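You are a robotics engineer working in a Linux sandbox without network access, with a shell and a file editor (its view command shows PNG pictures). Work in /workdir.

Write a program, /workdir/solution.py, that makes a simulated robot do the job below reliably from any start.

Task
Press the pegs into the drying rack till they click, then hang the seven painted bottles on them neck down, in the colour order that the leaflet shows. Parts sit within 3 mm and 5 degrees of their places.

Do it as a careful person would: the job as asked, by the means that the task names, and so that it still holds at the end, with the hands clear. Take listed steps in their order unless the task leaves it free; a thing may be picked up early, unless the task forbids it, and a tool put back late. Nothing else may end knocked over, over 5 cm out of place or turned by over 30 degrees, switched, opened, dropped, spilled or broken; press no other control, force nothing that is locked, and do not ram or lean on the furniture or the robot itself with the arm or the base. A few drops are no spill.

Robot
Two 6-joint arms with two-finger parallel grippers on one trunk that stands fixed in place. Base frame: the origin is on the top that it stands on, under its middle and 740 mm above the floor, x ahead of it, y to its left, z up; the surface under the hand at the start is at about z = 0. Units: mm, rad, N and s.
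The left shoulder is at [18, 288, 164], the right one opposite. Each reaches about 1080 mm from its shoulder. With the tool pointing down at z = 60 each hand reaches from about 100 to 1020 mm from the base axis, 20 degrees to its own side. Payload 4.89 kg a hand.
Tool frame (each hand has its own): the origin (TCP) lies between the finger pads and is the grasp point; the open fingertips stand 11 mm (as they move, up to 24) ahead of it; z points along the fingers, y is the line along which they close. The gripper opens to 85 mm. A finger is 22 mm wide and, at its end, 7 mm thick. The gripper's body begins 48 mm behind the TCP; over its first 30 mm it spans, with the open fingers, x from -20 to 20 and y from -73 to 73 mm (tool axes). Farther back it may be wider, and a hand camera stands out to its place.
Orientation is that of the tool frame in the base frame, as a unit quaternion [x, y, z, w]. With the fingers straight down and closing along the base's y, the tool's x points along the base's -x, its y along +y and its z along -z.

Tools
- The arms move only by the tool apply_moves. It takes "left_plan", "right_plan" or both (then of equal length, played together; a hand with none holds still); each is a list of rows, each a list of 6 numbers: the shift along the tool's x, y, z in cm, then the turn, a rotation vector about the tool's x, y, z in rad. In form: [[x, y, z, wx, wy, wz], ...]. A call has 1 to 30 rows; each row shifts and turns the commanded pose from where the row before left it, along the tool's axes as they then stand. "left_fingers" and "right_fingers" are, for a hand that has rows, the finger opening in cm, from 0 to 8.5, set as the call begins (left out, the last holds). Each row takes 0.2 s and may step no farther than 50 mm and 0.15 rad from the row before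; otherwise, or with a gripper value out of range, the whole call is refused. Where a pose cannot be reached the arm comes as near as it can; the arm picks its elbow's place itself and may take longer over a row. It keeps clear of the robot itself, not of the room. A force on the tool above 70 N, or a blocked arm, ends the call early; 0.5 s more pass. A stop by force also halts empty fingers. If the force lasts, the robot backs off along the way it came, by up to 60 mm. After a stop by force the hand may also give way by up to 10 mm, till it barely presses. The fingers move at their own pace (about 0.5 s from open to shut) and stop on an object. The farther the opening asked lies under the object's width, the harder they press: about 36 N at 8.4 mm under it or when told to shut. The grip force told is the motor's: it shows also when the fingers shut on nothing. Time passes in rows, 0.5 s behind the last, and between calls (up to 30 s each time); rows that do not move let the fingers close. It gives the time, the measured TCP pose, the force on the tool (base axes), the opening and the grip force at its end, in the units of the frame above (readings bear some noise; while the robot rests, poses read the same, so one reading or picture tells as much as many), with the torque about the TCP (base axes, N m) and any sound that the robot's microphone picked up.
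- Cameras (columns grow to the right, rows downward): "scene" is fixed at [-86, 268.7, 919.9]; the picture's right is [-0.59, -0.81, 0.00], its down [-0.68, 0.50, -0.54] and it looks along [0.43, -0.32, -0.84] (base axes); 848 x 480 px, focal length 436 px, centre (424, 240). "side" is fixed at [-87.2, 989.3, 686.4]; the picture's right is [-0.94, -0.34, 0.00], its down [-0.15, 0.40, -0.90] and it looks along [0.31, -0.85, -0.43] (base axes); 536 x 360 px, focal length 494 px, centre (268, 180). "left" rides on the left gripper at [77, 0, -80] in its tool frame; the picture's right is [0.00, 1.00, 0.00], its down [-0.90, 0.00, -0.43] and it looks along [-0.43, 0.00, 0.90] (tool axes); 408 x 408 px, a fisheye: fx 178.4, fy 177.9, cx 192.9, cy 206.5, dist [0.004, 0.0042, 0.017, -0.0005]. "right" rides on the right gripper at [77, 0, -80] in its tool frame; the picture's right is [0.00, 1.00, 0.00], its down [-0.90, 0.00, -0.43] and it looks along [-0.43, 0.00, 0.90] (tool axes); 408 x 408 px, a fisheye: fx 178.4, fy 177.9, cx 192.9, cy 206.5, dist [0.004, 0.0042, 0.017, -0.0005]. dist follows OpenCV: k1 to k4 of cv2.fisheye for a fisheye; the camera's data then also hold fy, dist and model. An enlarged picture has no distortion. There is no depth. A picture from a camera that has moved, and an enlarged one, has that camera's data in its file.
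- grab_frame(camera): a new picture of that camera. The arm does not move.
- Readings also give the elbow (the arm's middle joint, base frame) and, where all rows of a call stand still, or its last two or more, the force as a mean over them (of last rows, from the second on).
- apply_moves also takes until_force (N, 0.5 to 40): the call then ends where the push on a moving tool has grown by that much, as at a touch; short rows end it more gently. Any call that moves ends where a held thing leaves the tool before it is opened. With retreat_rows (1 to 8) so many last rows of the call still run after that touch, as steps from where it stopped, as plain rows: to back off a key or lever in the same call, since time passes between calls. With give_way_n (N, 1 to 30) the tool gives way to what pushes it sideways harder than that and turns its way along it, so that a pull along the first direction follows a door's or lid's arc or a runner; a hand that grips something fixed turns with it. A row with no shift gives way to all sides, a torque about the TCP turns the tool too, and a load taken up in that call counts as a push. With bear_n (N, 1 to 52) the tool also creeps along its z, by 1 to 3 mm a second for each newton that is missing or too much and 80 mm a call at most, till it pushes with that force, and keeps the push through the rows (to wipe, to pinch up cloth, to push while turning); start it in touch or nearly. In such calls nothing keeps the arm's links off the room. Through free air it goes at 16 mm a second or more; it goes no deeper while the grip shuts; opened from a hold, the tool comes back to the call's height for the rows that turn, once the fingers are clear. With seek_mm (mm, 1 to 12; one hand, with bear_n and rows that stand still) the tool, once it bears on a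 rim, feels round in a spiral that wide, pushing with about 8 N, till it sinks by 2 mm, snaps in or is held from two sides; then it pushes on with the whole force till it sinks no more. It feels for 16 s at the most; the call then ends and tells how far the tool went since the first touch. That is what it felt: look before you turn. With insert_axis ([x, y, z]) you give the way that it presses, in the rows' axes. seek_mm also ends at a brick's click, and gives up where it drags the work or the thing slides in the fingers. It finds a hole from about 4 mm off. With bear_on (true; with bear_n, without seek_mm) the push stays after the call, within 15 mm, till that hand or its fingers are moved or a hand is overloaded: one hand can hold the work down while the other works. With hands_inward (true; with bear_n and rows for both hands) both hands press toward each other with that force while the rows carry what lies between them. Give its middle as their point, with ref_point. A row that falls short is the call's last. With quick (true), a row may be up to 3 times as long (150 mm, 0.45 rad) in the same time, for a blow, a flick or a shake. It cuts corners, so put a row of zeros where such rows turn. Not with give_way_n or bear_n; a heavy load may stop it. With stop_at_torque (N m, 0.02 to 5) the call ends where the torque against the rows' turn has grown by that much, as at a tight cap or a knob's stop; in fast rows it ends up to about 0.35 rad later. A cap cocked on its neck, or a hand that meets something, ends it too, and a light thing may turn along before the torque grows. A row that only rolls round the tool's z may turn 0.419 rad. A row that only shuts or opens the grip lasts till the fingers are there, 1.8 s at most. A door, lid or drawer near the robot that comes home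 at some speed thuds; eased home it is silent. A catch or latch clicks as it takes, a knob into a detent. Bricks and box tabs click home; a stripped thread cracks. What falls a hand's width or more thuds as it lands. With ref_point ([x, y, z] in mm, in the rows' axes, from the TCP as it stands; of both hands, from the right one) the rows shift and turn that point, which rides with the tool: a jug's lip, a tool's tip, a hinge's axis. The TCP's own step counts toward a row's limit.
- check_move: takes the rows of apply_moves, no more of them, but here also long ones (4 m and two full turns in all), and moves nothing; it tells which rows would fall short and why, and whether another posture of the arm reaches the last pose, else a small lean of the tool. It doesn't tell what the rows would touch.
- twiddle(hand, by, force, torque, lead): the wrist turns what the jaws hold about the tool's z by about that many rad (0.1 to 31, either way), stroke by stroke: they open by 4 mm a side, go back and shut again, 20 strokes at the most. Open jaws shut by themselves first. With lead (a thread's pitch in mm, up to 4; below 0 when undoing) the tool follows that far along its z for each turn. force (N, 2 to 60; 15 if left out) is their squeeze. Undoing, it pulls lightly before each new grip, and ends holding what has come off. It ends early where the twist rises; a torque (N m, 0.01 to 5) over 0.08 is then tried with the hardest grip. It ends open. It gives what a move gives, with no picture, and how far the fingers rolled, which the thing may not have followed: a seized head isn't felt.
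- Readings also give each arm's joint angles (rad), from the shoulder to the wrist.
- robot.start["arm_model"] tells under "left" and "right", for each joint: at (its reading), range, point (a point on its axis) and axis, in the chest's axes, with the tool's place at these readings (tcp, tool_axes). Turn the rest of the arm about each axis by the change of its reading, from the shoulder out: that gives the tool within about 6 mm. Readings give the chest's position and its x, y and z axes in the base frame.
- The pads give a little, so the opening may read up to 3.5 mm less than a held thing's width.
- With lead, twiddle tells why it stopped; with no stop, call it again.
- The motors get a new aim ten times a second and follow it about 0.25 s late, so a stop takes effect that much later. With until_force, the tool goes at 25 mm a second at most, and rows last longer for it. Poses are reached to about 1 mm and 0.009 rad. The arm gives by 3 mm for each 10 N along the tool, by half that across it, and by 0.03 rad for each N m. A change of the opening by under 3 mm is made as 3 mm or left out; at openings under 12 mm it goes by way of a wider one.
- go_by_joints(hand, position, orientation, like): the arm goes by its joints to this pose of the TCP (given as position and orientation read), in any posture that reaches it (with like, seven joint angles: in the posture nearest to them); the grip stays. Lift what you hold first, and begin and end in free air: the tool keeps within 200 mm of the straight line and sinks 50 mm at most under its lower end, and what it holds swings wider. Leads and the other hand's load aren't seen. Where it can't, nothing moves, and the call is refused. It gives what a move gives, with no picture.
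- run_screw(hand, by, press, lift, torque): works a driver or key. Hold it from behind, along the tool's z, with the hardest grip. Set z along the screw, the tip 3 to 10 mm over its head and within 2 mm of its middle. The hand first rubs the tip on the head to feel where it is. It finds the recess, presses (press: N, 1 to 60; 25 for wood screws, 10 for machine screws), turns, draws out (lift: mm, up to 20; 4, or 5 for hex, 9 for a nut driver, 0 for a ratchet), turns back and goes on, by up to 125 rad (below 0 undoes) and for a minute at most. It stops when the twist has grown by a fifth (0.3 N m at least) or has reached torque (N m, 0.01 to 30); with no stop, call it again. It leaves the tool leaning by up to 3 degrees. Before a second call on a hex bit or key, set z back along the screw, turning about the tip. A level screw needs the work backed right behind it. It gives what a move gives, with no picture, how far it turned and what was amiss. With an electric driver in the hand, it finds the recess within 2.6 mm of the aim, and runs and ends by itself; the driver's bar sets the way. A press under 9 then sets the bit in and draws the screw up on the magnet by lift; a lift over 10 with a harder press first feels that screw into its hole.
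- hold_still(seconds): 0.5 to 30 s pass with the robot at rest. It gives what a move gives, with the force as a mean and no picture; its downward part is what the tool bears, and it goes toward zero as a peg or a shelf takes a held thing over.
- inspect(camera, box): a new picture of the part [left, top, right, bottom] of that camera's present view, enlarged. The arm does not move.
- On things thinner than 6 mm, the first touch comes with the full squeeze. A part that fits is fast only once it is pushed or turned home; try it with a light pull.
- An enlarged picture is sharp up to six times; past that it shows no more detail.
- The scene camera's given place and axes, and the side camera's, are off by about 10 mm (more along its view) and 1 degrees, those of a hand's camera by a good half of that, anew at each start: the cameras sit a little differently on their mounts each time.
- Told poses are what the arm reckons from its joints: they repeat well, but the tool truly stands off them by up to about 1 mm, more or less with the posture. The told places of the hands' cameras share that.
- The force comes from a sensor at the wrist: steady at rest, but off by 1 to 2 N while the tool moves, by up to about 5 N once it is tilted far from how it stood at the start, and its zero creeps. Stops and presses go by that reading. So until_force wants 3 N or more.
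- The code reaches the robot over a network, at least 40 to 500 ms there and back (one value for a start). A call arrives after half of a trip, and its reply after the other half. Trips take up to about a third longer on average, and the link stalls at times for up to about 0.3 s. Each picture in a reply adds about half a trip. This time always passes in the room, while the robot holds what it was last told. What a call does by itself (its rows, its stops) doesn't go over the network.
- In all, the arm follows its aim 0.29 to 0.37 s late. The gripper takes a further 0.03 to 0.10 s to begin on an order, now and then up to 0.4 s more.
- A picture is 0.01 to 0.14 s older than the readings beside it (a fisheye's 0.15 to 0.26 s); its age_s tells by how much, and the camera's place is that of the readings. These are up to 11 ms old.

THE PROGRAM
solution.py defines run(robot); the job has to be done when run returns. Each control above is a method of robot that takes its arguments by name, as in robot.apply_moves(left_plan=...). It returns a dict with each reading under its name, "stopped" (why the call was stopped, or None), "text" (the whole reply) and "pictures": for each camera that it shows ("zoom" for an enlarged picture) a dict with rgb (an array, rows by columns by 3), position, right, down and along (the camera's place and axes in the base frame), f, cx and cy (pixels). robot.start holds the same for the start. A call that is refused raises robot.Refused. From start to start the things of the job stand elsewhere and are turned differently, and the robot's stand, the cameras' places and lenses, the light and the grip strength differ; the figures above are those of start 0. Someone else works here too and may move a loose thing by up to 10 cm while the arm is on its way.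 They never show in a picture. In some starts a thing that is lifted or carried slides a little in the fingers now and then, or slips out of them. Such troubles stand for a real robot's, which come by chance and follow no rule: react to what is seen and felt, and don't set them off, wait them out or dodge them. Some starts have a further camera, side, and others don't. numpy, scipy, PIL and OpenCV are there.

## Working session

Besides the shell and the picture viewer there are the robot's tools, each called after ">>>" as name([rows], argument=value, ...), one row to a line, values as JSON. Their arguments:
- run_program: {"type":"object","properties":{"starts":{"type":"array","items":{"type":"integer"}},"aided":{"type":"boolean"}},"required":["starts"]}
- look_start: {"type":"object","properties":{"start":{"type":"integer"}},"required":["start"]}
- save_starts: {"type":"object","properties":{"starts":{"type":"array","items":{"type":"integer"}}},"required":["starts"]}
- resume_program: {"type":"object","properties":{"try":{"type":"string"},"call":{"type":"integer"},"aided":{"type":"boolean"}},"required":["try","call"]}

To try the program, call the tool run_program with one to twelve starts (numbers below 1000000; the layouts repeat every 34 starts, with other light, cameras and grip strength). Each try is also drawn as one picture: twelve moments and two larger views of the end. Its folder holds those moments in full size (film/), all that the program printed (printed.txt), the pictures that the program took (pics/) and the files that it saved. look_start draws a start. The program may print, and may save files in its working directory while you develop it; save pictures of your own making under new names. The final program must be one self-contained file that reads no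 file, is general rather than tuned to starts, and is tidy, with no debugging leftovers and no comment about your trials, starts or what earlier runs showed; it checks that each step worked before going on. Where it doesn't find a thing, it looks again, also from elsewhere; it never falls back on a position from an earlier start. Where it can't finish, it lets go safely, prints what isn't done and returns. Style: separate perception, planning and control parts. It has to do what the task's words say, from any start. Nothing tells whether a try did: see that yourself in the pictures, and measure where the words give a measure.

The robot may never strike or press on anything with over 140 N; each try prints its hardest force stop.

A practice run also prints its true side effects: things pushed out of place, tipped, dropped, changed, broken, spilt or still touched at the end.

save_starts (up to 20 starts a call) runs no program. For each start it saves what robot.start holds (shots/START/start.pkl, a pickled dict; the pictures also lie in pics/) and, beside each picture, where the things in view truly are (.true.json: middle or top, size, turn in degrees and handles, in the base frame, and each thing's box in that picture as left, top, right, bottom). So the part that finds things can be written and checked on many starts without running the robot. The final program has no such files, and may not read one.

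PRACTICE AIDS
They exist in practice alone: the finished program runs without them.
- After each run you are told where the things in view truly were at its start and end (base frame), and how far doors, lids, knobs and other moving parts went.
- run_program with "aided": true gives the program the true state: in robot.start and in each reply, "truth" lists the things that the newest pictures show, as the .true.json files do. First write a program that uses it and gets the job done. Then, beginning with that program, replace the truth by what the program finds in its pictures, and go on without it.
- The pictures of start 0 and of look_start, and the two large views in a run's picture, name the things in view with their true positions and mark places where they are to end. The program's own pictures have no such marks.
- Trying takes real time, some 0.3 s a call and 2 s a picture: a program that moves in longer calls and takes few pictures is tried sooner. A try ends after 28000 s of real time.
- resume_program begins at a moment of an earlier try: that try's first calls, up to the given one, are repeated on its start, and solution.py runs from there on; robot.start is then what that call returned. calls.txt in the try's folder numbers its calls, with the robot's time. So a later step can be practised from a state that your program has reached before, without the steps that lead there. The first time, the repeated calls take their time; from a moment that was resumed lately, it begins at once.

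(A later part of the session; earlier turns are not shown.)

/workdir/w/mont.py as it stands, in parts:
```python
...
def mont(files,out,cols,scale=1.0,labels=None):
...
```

View /workdir/w/m1.png

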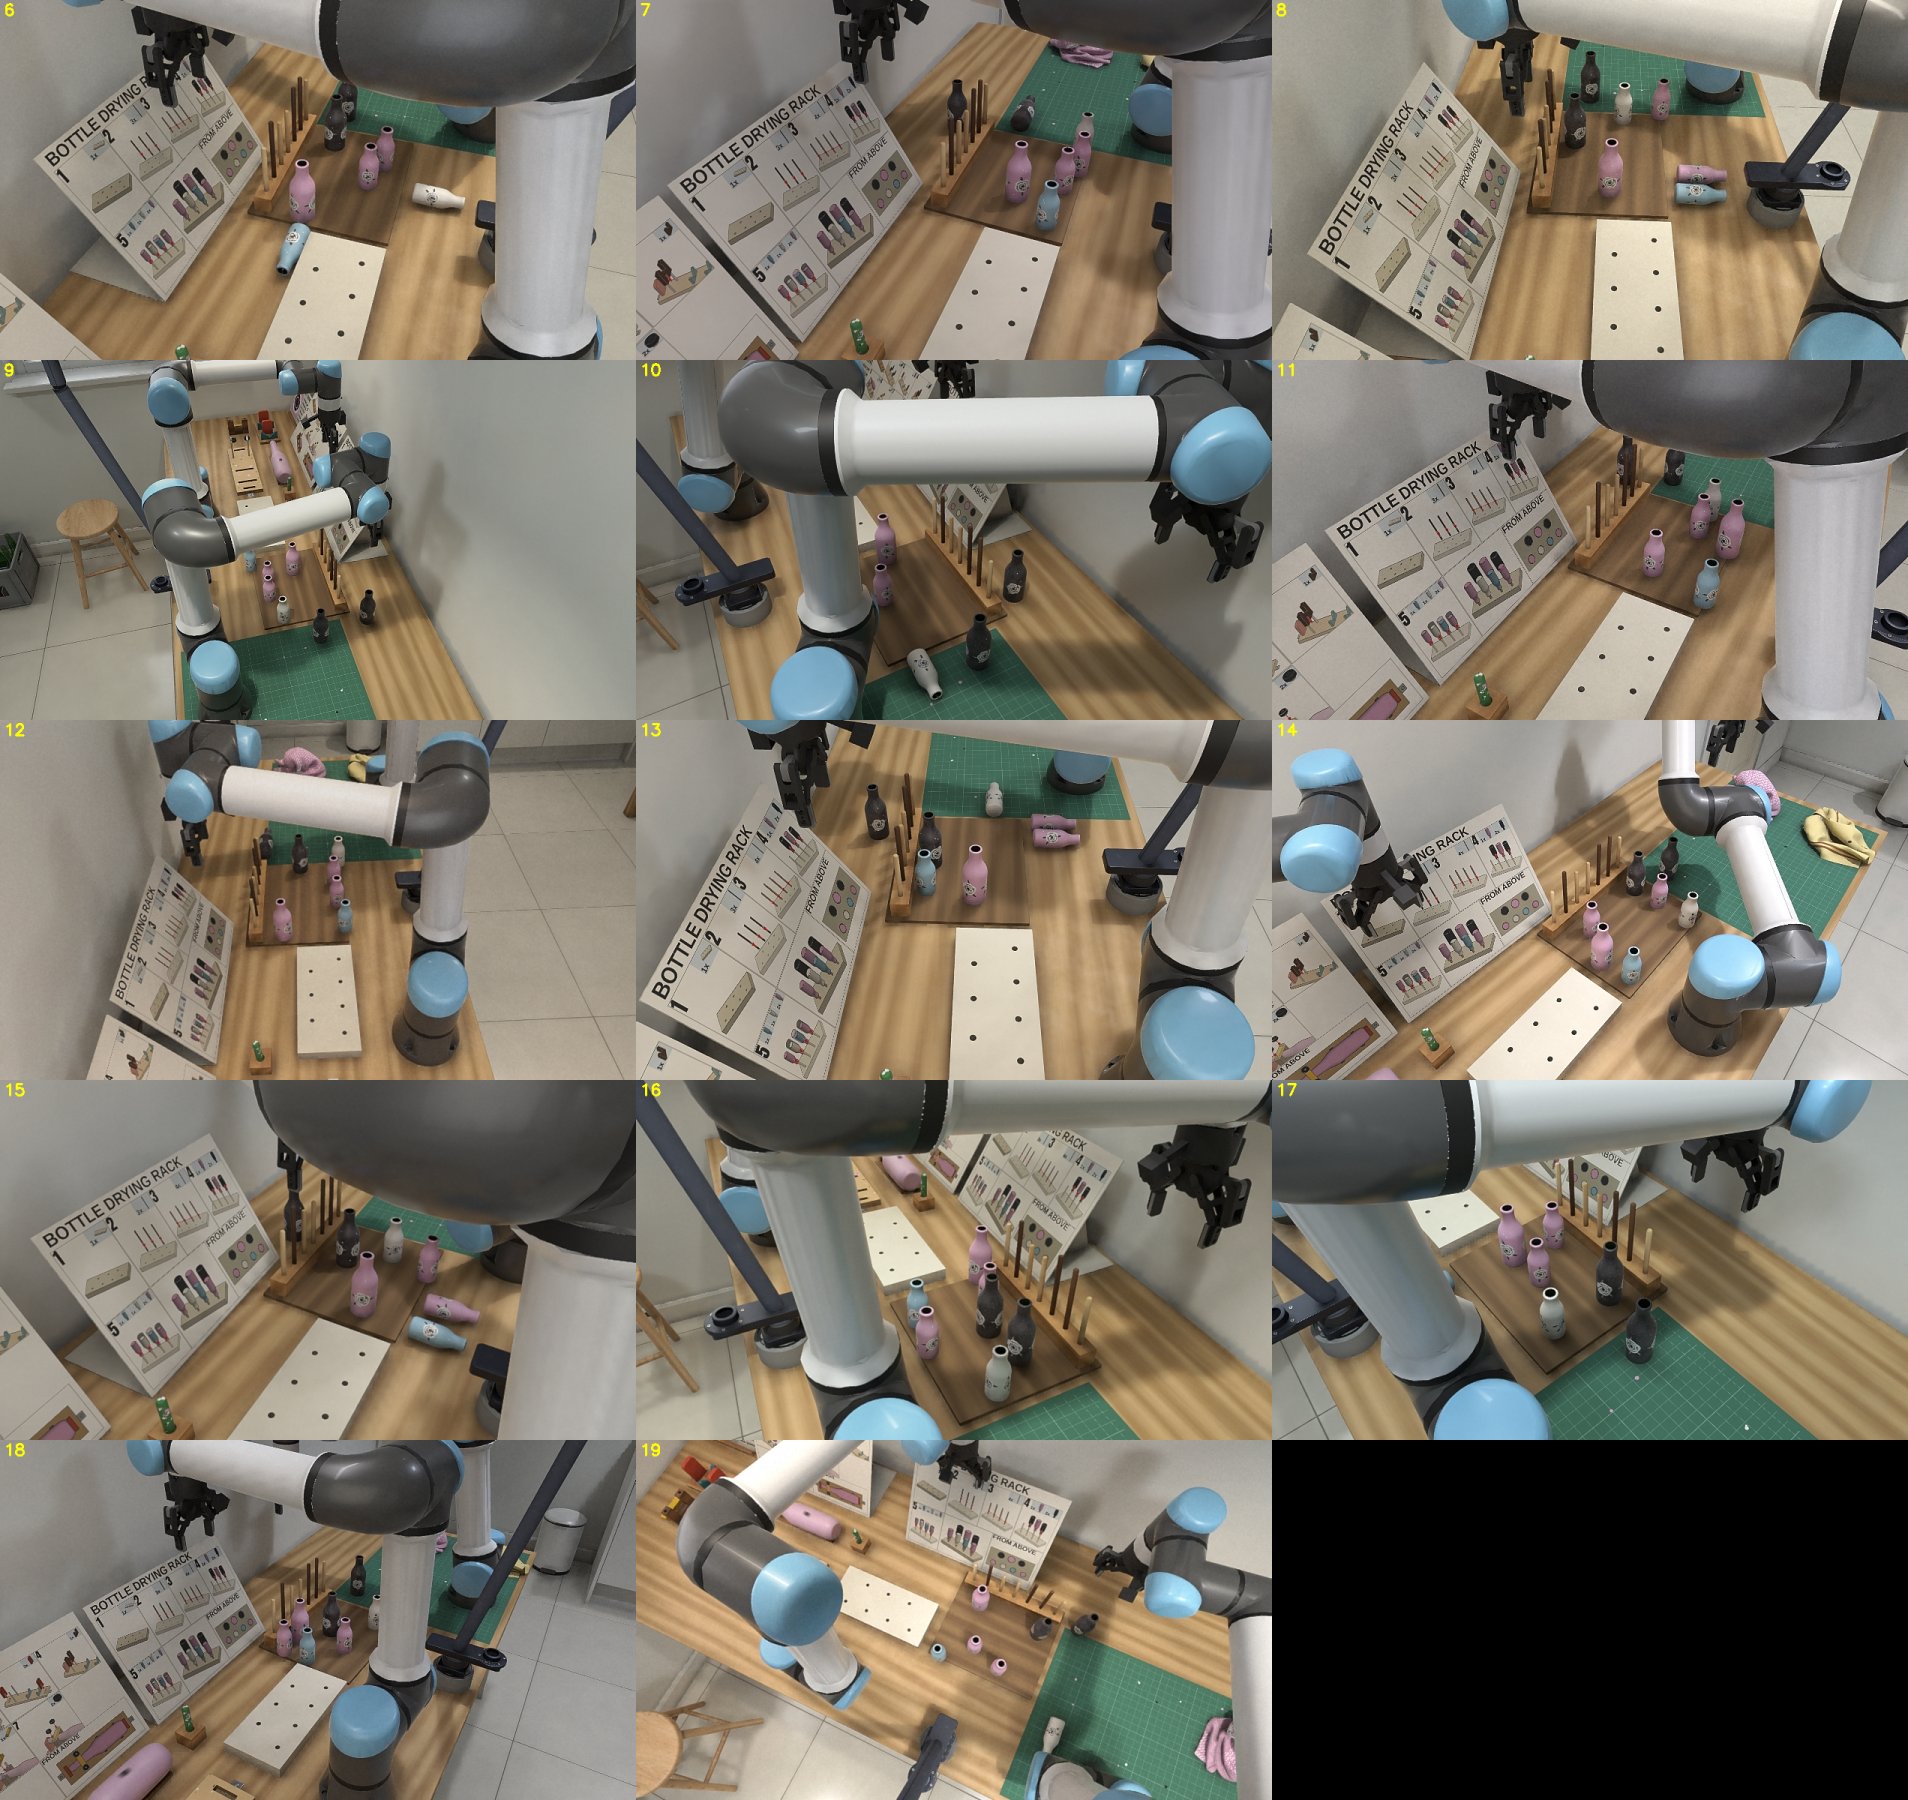

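View /workdir/w/m2.png

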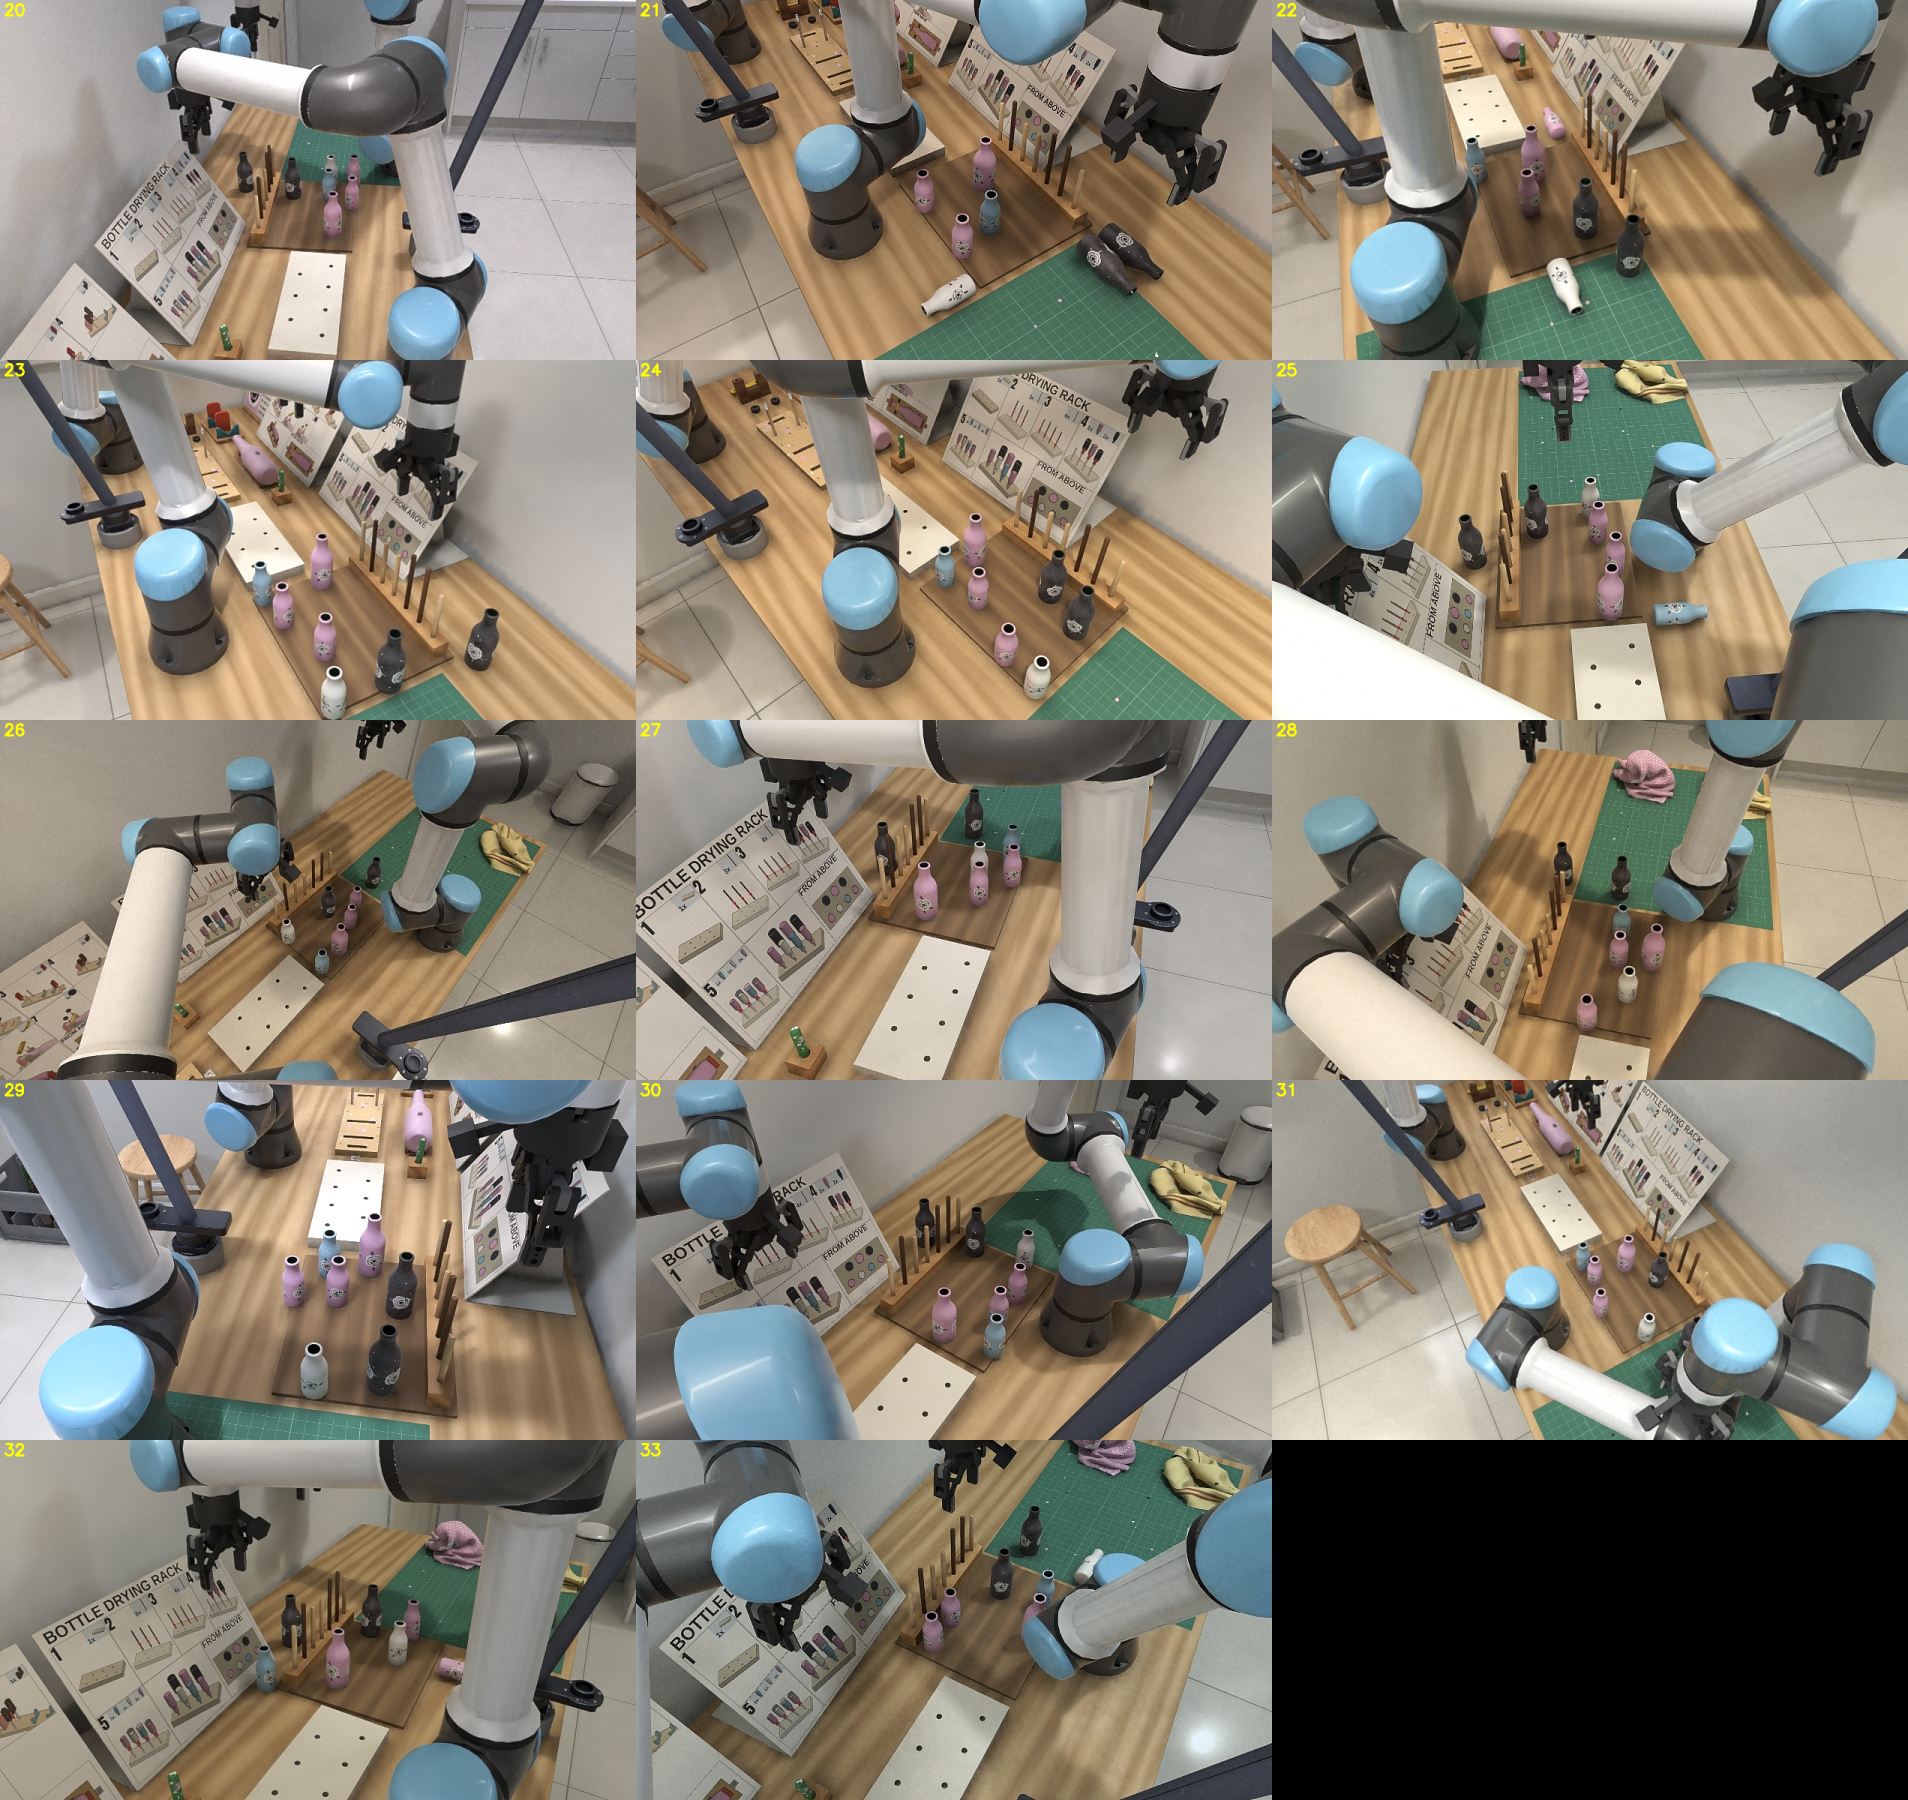

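View /workdir/w/a.png

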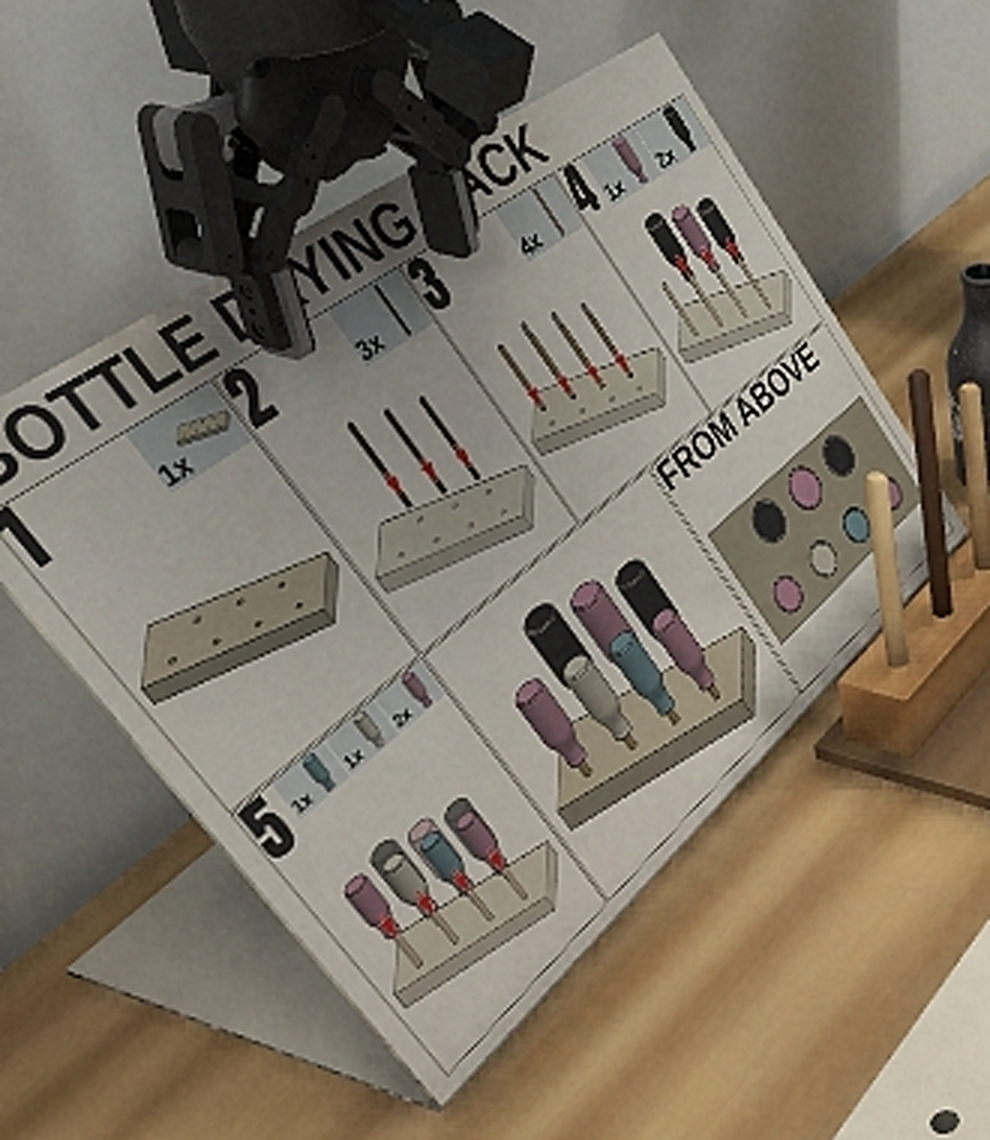

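```bash
cd /workdir; cat > w/truth.py <<'E'
import json,pickle
def things(s):
    th={}
    for c in ['scene','side','left','right']:
        try: t=json.load(open(f'/workdir/shots/{s}/pics/000_{c}.true.json'))['things']
        except: continue
        for x in t: th[(x['name'],tuple(x['centre']))]=x
    return list(th.values())
def start(s): return pickle.load(open(f'/workdir/shots/{s}/start.pkl','rb'))
E
python3 - <<'E'
import sys; sys.path.insert(0,'w')
from truth import *
names=set()
for s in range(34):
    th=things(s)
    for x in th: names.add(x['name'])
    p=[x for x in th if 'peg' in x['name']]
    px=p[0]['centre'][0]; py=sum(x['centre'][1] for x in p)/len(p)
    order=''.join(x['name'][0] for x in sorted(p,key=lambda x:-x['centre'][1]))
    o=f"{s:2d} peg({px:.0f},{py:.0f}) {order} "
    for x in th:
        if 'bottle' in x['name'] and 'board' not in x['name']:
            o+=f" {x['name'][0]}({x['centre'][0]:.0f},{x['centre'][1]:.0f}"+(f" L{x['yaw']:.0f}" if x['tilt']>30 else '')+')'
    for x in th:
        if 'rack' in x['name']: o+=f" | {x['name'][-7:]} {x['centre']} {x['yaw']}"
    print(o)
print(names)
for s in range(34):
    for x in things(s):
        if x['name'] not in ('mini bottle','cordial bottle','short peg','long peg','drying rack leaflet','fingertip dauber','bottle board'): print(s,x)
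E
```

```text
 0 peg(410,-125) slsslls  m(267,-40) m(228,-249) m(179,8) m(225,-116) c(484,-380 L-180) c(351,5) c(354,-167) | leaflet [568.0, 133.0, 133.0] -89.0
 1 peg(460,-25) slsslls  m(235,-170) m(310,-140) m(149,96 L91) m(234,-75) c(527,-117) c(299,81) c(475,-255) | leaflet [607.0, 157.0, 133.0] -90.0
 2 peg(460,-25) slsslls  m(142,-41 L-91) m(135,-103 L92) m(212,90) m(262,-73) c(400,-56) c(362,104) c(391,-258) | leaflet [629.0, 236.0, 133.0] -89.0
 3 peg(460,75) slsslls  m(212,156) m(234,-75) m(214,91) m(382,224) c(328,74) c(283,189) c(350,-136) | leaflet [612.0, 344.0, 133.0] -89.0
 4 peg(460,-425) slsslls  m(250,-466) m(254,-403) m(298,-276) m(138,-310 L-87) c(325,-530) c(371,-298) c(373,-677) | leaflet [614.0, -169.0, 133.0] -92.0
 5 peg(460,-525) slsslls  m(254,-593) m(392,-459) m(227,-402) m(277,-480) c(350,-660) c(332,-387) c(396,-570)
 6 peg(460,-125) slsslls  m(263,-178) m(136,-105 L88) m(371,110 L180) m(283,-113) c(388,-349) c(383,12) c(382,-219) | leaflet [625.0, 51.0, 133.0] -92.0
 7 peg(460,-125) slsslls  m(224,-188) m(231,-269) m(250,-2) m(244,-119) c(537,-270) c(325,-62) c(393,-375 L3) | leaflet [624.0, 172.0, 133.0] -91.0
 8 peg(460,-125) slsslls  m(211,-281) m(300,-259) m(145,-17 L88) m(136,-72 L-91) c(381,-354) c(327,-30) c(406,-173) | leaflet [624.0, 128.0, 133.0] -93.0
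 9 peg(460,-25) slsslls  m(250,-66) m(277,-165) m(211,90) m(259,-1) c(373,-258) c(352,36) c(533,-224) | leaflet [611.0, 246.0, 133.0] -91.0
10 peg(460,-125) slsslls  m(271,-122) m(263,-347 L177) m(223,23) m(222,-48) c(535,-238) c(330,3) c(372,-356) | leaflet [626.0, 150.0, 133.0] -92.0
11 peg(460,-125) slsslls  m(290,-191) m(288,-260) m(212,-1) m(331,-33) c(420,-376) c(216,-160) c(527,-320) | leaflet [615.0, 161.0, 133.0] -92.0
12 peg(460,-25) slsslls  m(240,-93) m(221,-182) m(219,88) m(236,-8) c(339,-163) c(386,105) c(451,-288 L175) | leaflet [626.0, 260.0, 133.0] -90.0
13 peg(460,-75) slsslls  m(140,-206 L87) m(274,-299 L179) m(415,2) m(138,-153 L-92) c(539,-180) c(318,20) c(411,-77) | leaflet [629.0, 216.0, 133.0] -91.0
14 peg(460,-525) slsslls  m(316,-636) m(226,-628) m(239,-407) m(389,-453) c(360,-750) c(314,-397) c(391,-638) | leaflet [615.0, -240.0, 133.0] -93.0
15 peg(460,-225) slsslls  m(216,-266) m(303,-296) m(145,-101 L89) m(140,-179 L93) c(539,-281) c(294,-112) c(384,-237) | leaflet [614.0, 24.0, 133.0] -88.0
16 peg(460,-125) slsslls  m(225,-126) m(291,-259) m(239,-49) m(384,-61) c(365,-207) c(409,21) c(350,-125) | leaflet [621.0, 156.0, 133.0] -91.0
17 peg(460,-125) slsslls  m(320,-118) m(269,-227) m(139,-14 L-91) m(401,-55) c(391,-231) c(315,-40) c(353,-349) | leaflet [609.0, 132.0, 133.0] -88.0
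18 peg(461,-25) slsslls  m(413,127) m(256,-106) m(344,126) m(282,38) c(350,-15) c(407,58) c(385,-261) | leaflet [616.0, 272.0, 133.0] -90.0
19 peg(460,-25) slsslls  m(250,-66) m(142,-270 L-89) m(217,101) m(280,19) c(396,-132) c(407,58) c(460,-238) | leaflet [605.0, 150.0, 133.0] -90.0
20 peg(447,-126) slsslls  m(209,-166) m(279,-276) m(279,-200) m(211,-286) c(386,-202) c(254,-40) c(540,-237) | leaflet [604.0, 144.0, 133.0] -92.0
21 peg(460,-525) slsslls  m(226,-600) m(147,-675 L92) m(304,-580) m(224,-459) c(430,-782 L177) c(365,-473) c(489,-785 L4) p(430,200 L0)
22 peg(460,-175) slsslls  m(426,58 L-3) m(292,-400 L0) m(217,-59) m(292,-193) c(373,-287) c(330,-103) c(415,-391) | leaflet [608.0, 106.0, 133.0] -89.0
23 peg(460,-525) slsslls  m(276,-571) m(233,-680) m(229,-384) m(241,-463) c(524,-710) c(363,-394) c(344,-679)
24 peg(460,-525) slsslls  m(227,-595) m(222,-674) m(262,-389) m(274,-473) c(368,-645) c(347,-386) c(395,-558)
25 peg(410,-375) slsslls  m(224,-424) m(233,-502) m(91,-206 L89) m(200,-334) c(354,-455) c(222,-231) c(487,-388) | leaflet [557.0, -82.0, 133.0] -90.0
26 peg(460,-225) slsslls  m(287,-249) m(397,-80) m(253,-74) m(318,-315) c(337,-440) c(257,-157) c(370,-238) | leaflet [622.0, 22.0, 133.0] -91.0 | ng rack [280.0, 115.0, 14.0] -90.0
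27 peg(460,-75) slsslls  m(227,-125) m(301,-113) m(248,-203) m(281,-42) c(371,-302) c(374,34) c(524,-91) | leaflet [613.0, 218.0, 133.0] -92.0
28 peg(410,-175) slsslls  m(255,-183) m(223,-100) m(261,-258) m(293,-22) c(437,-407) c(182,-194) c(284,-388) | leaflet [560.0, 36.0, 133.0] -89.0
29 peg(460,-125) slsslls  m(288,-82) m(275,-270) m(264,-14) m(211,-93) c(376,-246) c(341,6) c(398,-90) | leaflet [622.0, 161.0, 133.0] -93.0
30 peg(410,-375) slsslls  m(200,-416) m(237,-525) m(170,-267) m(200,-334) c(358,-498) c(273,-244) c(485,-467) | leaflet [580.0, -148.0, 133.0] -91.0
31 peg(460,-425) slsslls  m(218,-453) m(284,-570) m(250,-302) m(254,-359) c(402,-450) c(354,-362) c(369,-640) | ng rack [280.0, -85.0, 14.0] -90.0
32 peg(446,-22) slsslls  m(137,-81 L-88) m(282,-65) m(495,142) m(288,-171) c(534,-27) c(364,69) c(380,-145) | leaflet [624.0, 265.0, 133.0] -90.0
33 peg(410,-375) slsslls  m(361,-318) m(152,-609 L-3) m(208,-457) m(363,-248) c(305,-607) c(191,-365) c(304,-444)
{'fingertip dauber', 'mini bottle', 'long peg', 'drying rack leaflet', 'cordial bottle', 'pink bottle', 'drying rack', 'jig leaflet', 'short peg', 'bottle board'}
21 {'name': 'pink bottle', 'centre': [430.0, 200.0, 40.0], 'size': [71.0, 71.0, 290.0], 'yaw': 0.0, 'tilt': 90, 'foot_top_z': [3.0, 77.0], 'box': [400, 195, 405, 209]}
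24 {'name': 'jig leaflet', 'centre': [624.0, 210.0, 133.0], 'size': [420.0, 193.0, 265.0], 'yaw': -90.0, 'tilt': 0, 'foot_top_z': [0.0, 265.0], 'box': [357, 172, 404, 256]}
26 {'name': 'drying rack', 'centre': [280.0, 115.0, 14.0], 'size': [300.0, 140.0, 28.0], 'yaw': -90.0, 'tilt': 0, 'foot_top_z': [0.0, 28.0], 'box': [361, 85, 398, 134]}
31 {'name': 'drying rack', 'centre': [280.0, -85.0, 14.0], 'size': [300.0, 140.0, 28.0], 'yaw': -90.0, 'tilt': 0, 'foot_top_z': [0.0, 28.0], 'box': [350, 188, 405, 231]}
```

>>> look_start(start=12)

```text
time: 0.0
left_position: [539.0, 156.3, 363.1]
left_orientation: [0.0, 1.0, 0.0, 0.0]
left_wrist_force: [0.0, 0.0, 0.0]
left_torque: [0.0, 0.0, 0.0]
left_finger_gap: 85.2
left_gripper_force: 0.0
left_joint angles: [0.255, 0.091, 0.0, 1.435, 1.525, 1.571, 0.257]
left_elbow: [95.1, 404.0, 587.0]
right_position: [526.4, -194.4, 346.7]
right_orientation: [0.0, 1.0, 0.0, 0.0]
right_wrist_force: [0.0, 0.0, 0.0]
right_torque: [0.0, 0.0, 0.0]
right_finger_gap: 85.2
right_gripper_force: 0.0
right_joint angles: [0.188, 0.019, 0.0, 1.552, 1.571, 1.571, 0.188]
right_elbow: [67.0, -412.1, 588.9]
chest position: [0.0, -0.1, 164.0]
chest axes: [[1.0, 0.0, 0.0], [0.0, 1.0, 0.0], [0.0, 0.0, 1.0]]
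pictures: runs/003_start12/pics/000_scene.png, runs/003_start12/pics/000_right.png, runs/003_start12/pics/000_left.png, runs/003_start12/pics/000_side.png
```

View /workdir/runs/003_start12/pics/000_scene.png

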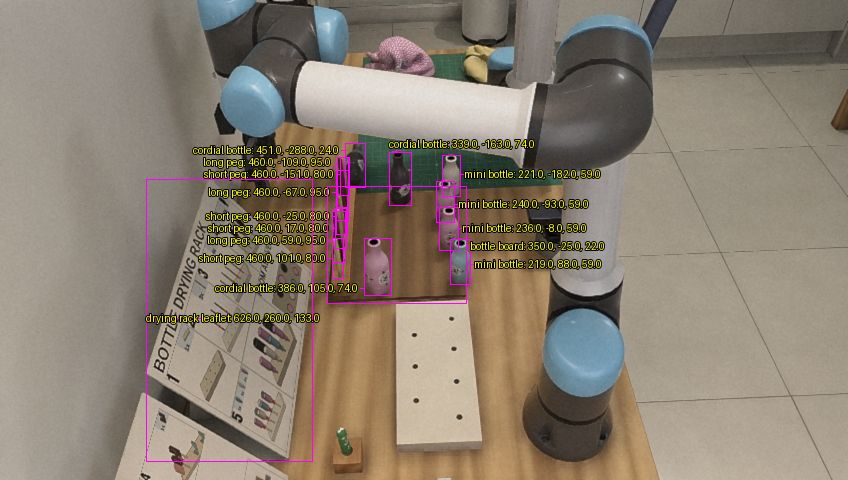

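```bash
cd /workdir; cat > w/cam.py <<'E'
import numpy as np,cv2
def proj(c,P):
    P=np.atleast_2d(P)-np.array(c['position'])
    x=P@np.array(c['right']);y=P@np.array(c['down']);z=P@np.array(c['along'])
    if c.get('model')=='fisheye':
        r=np.hypot(x,y);th=np.arctan2(r,z);k=c['dist'];t2=th*th
        td=th*(1+t2*(k[0]+t2*(k[1]+t2*(k[2]+t2*k[3]))))
        s=td/np.maximum(r,1e-9)
        return np.stack([c['cx']+c['f']*x*s,c['cy']+c['fy']*y*s],1)
    return np.stack([c['cx']+c['f']*x/z,c['cy']+c['f']*y/z],1)
def plane(c,O,U,V,w,h):
    u,v=np.meshgrid(np.arange(w),np.arange(h))
    P=np.array(O)+u.reshape(-1,1)*np.array(U)+v.reshape(-1,1)*np.array(V)
    p=proj(c,P).astype(np.float32).reshape(h,w,2)
    return cv2.remap(c['rgb'][...,::-1].copy(),p[...,0],p[...,1],cv2.INTER_CUBIC)
E
python3 - <<'E'
import sys; sys.path.insert(0,'w')
from truth import *; from cam import *; from mont import *
ims=[];ls=[]
for s in range(34):
    th=things(s); st=start(s)
    p=[x for x in th if 'peg' in x['name']]
    px=p[0]['centre'][0]; py=sum(x['centre'][1] for x in p)/len(p)
    ims.append(plane(st['pictures']['scene'],[px-60,py+540,28],[0,-1.25,0],[-1.25,0,0],320,200))
    ims.append(plane(st['pictures']['side'],[px-60,py+540,28],[0,-1.25,0],[-1.25,0,0],320,200))
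    ls+= [s,s]
mont(ims,'w/a.png',8,0.75,ls)
for s in range(34):
    st=start(s)
    print(s,[ (np.round(st['pictures'][c]['position']).tolist(),st['pictures'][c]['f'],st['pictures'][c]['rgb'].shape[:2]) for c in ['scene','side']], st['pictures']['left']['f'],st['pictures']['left']['rgb'].shape[:2],st['pictures']['left'].get('model'))
E
```

```text
0 [([-86.0, 269.0, 920.0], 436.4, (480, 848)), ([-87.0, 989.0, 686.0], 494.5, (360, 536))] 178.4 (408, 408) fisheye
1 [([30.0, 722.0, 628.0], 659.4, (480, 848)), ([334.0, -859.0, 326.0], 494.5, (360, 536))] 178.4 (408, 408) fisheye
2 [([210.0, 771.0, 732.0], 612.8, (480, 848)), ([77.0, 28.0, 1076.0], 384.7, (360, 536))] 178.4 (408, 408) fisheye
3 [([126.0, 884.0, 674.0], 659.4, (480, 848)), ([177.0, -664.0, 399.0], 494.5, (360, 536))] 178.4 (408, 408) fisheye
4 [([16.0, 273.0, 823.0], 659.4, (480, 848)), ([580.0, 495.0, 348.0], 491.6, (360, 536))] 178.4 (408, 408) fisheye
5 [([-296.0, -1161.0, 888.0], 659.4, (480, 848)), ([-790.0, -1486.0, 602.0], 494.5, (360, 536))] 178.4 (408, 408) fisheye
6 [([168.0, 637.0, 685.0], 659.4, (480, 848)), ([400.0, -1025.0, 439.0], 494.5, (360, 536))] 178.4 (408, 408) fisheye
7 [([163.0, 717.0, 672.0], 659.4, (480, 848)), ([149.0, -894.0, 558.0], 449.8, (360, 536))] 178.4 (408, 408) fisheye
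8 [([340.0, 659.0, 734.0], 659.4, (480, 848)), ([-441.0, -1570.0, 428.0], 494.5, (360, 536))] 178.4 (408, 408) fisheye
9 [([133.0, -1167.0, 1265.0], 659.4, (480, 848)), ([143.0, 876.0, 475.0], 494.5, (360, 536))] 178.4 (408, 408) fisheye
10 [([29.0, -860.0, 817.0], 659.4, (480, 848)), ([-22.0, 754.0, 516.0], 489.8, (360, 536))] 178.4 (408, 408) fisheye
11 [([89.0, 675.0, 688.0], 659.4, (480, 848)), ([263.0, -889.0, 518.0], 494.5, (360, 536))] 178.4 (408, 408) fisheye
12 [([297.0, 992.0, 1024.0], 659.4, (480, 848)), ([62.0, 909.0, 377.0], 494.5, (360, 536))] 178.4 (408, 408) fisheye
13 [([336.0, 718.0, 751.0], 659.4, (480, 848)), ([-393.0, 968.0, 670.0], 494.5, (360, 536))] 178.4 (408, 408) fisheye
14 [([-42.0, 89.0, 846.0], 580.1, (480, 848)), ([272.0, 424.0, 339.0], 467.2, (360, 536))] 178.4 (408, 408) fisheye
15 [([51.0, 561.0, 637.0], 659.4, (480, 848)), ([588.0, -880.0, 513.0], 494.5, (360, 536))] 178.4 (408, 408) fisheye
16 [([0.0, -699.0, 661.0], 659.4, (480, 848)), ([624.0, -785.0, 351.0], 494.5, (360, 536))] 178.4 (408, 408) fisheye
17 [([-6.0, -648.0, 694.0], 659.4, (480, 848)), ([30.0, 667.0, 536.0], 494.5, (360, 536))] 178.4 (408, 408) fisheye
18 [([-161.0, 994.0, 828.0], 659.4, (480, 848)), ([89.0, -744.0, 441.0], 494.5, (360, 536))] 178.4 (408, 408) fisheye
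19 [([81.0, -16.0, 1025.0], 478.4, (480, 848)), ([198.0, 1200.0, 408.0], 494.5, (360, 536))] 178.4 (408, 408) fisheye
20 [([156.0, 1005.0, 874.0], 659.4, (480, 848)), ([10.0, 28.0, 1117.0], 364.7, (360, 536))] 178.4 (408, 408) fisheye
21 [([-90.0, -1097.0, 789.0], 659.4, (480, 848)), ([-747.0, -1638.0, 872.0], 494.5, (360, 536))] 178.4 (408, 408) fisheye
22 [([136.0, -869.0, 716.0], 659.4, (480, 848)), ([61.0, 18.0, 1068.0], 345.3, (360, 536))] 178.4 (408, 408) fisheye
23 [([-14.0, -1073.0, 702.0], 621.9, (480, 848)), ([-347.0, -1880.0, 506.0], 494.5, (360, 536))] 178.4 (408, 408) fisheye
24 [([-125.0, -872.0, 824.0], 650.5, (480, 848)), ([100.0, -1226.0, 363.0], 494.5, (360, 536))] 178.4 (408, 408) fisheye
25 [([308.0, 321.0, 802.0], 659.4, (480, 848)), ([30.0, -1011.0, 315.0], 494.5, (360, 536))] 178.4 (408, 408) fisheye
26 [([-22.0, 263.0, 931.0], 441.7, (480, 848)), ([-47.0, 916.0, 680.0], 494.5, (360, 536))] 178.4 (408, 408) fisheye
27 [([68.0, 749.0, 722.0], 659.4, (480, 848)), ([103.0, -918.0, 456.0], 418.7, (360, 536))] 178.4 (408, 408) fisheye
28 [([204.0, 383.0, 895.0], 599.5, (480, 848)), ([-835.0, 852.0, 851.0], 494.5, (360, 536))] 178.4 (408, 408) fisheye
29 [([352.0, -691.0, 690.0], 659.4, (480, 848)), ([196.0, 828.0, 418.0], 494.5, (360, 536))] 178.4 (408, 408) fisheye
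30 [([-79.0, 253.0, 780.0], 635.9, (480, 848)), ([-54.0, 840.0, 461.0], 494.5, (360, 536))] 178.4 (408, 408) fisheye
31 [([-51.0, -886.0, 963.0], 532.9, (480, 848)), ([284.0, 516.0, 461.0], 480.7, (360, 536))] 178.4 (408, 408) fisheye
32 [([-2.0, 814.0, 658.0], 659.4, (480, 848)), ([334.0, -1220.0, 619.0], 494.5, (360, 536))] 178.4 (408, 408) fisheye
33 [([39.0, 216.0, 858.0], 641.1, (480, 848)), ([-547.0, -1702.0, 551.0], 494.5, (360, 536))] 178.4 (408, 408) fisheye
```

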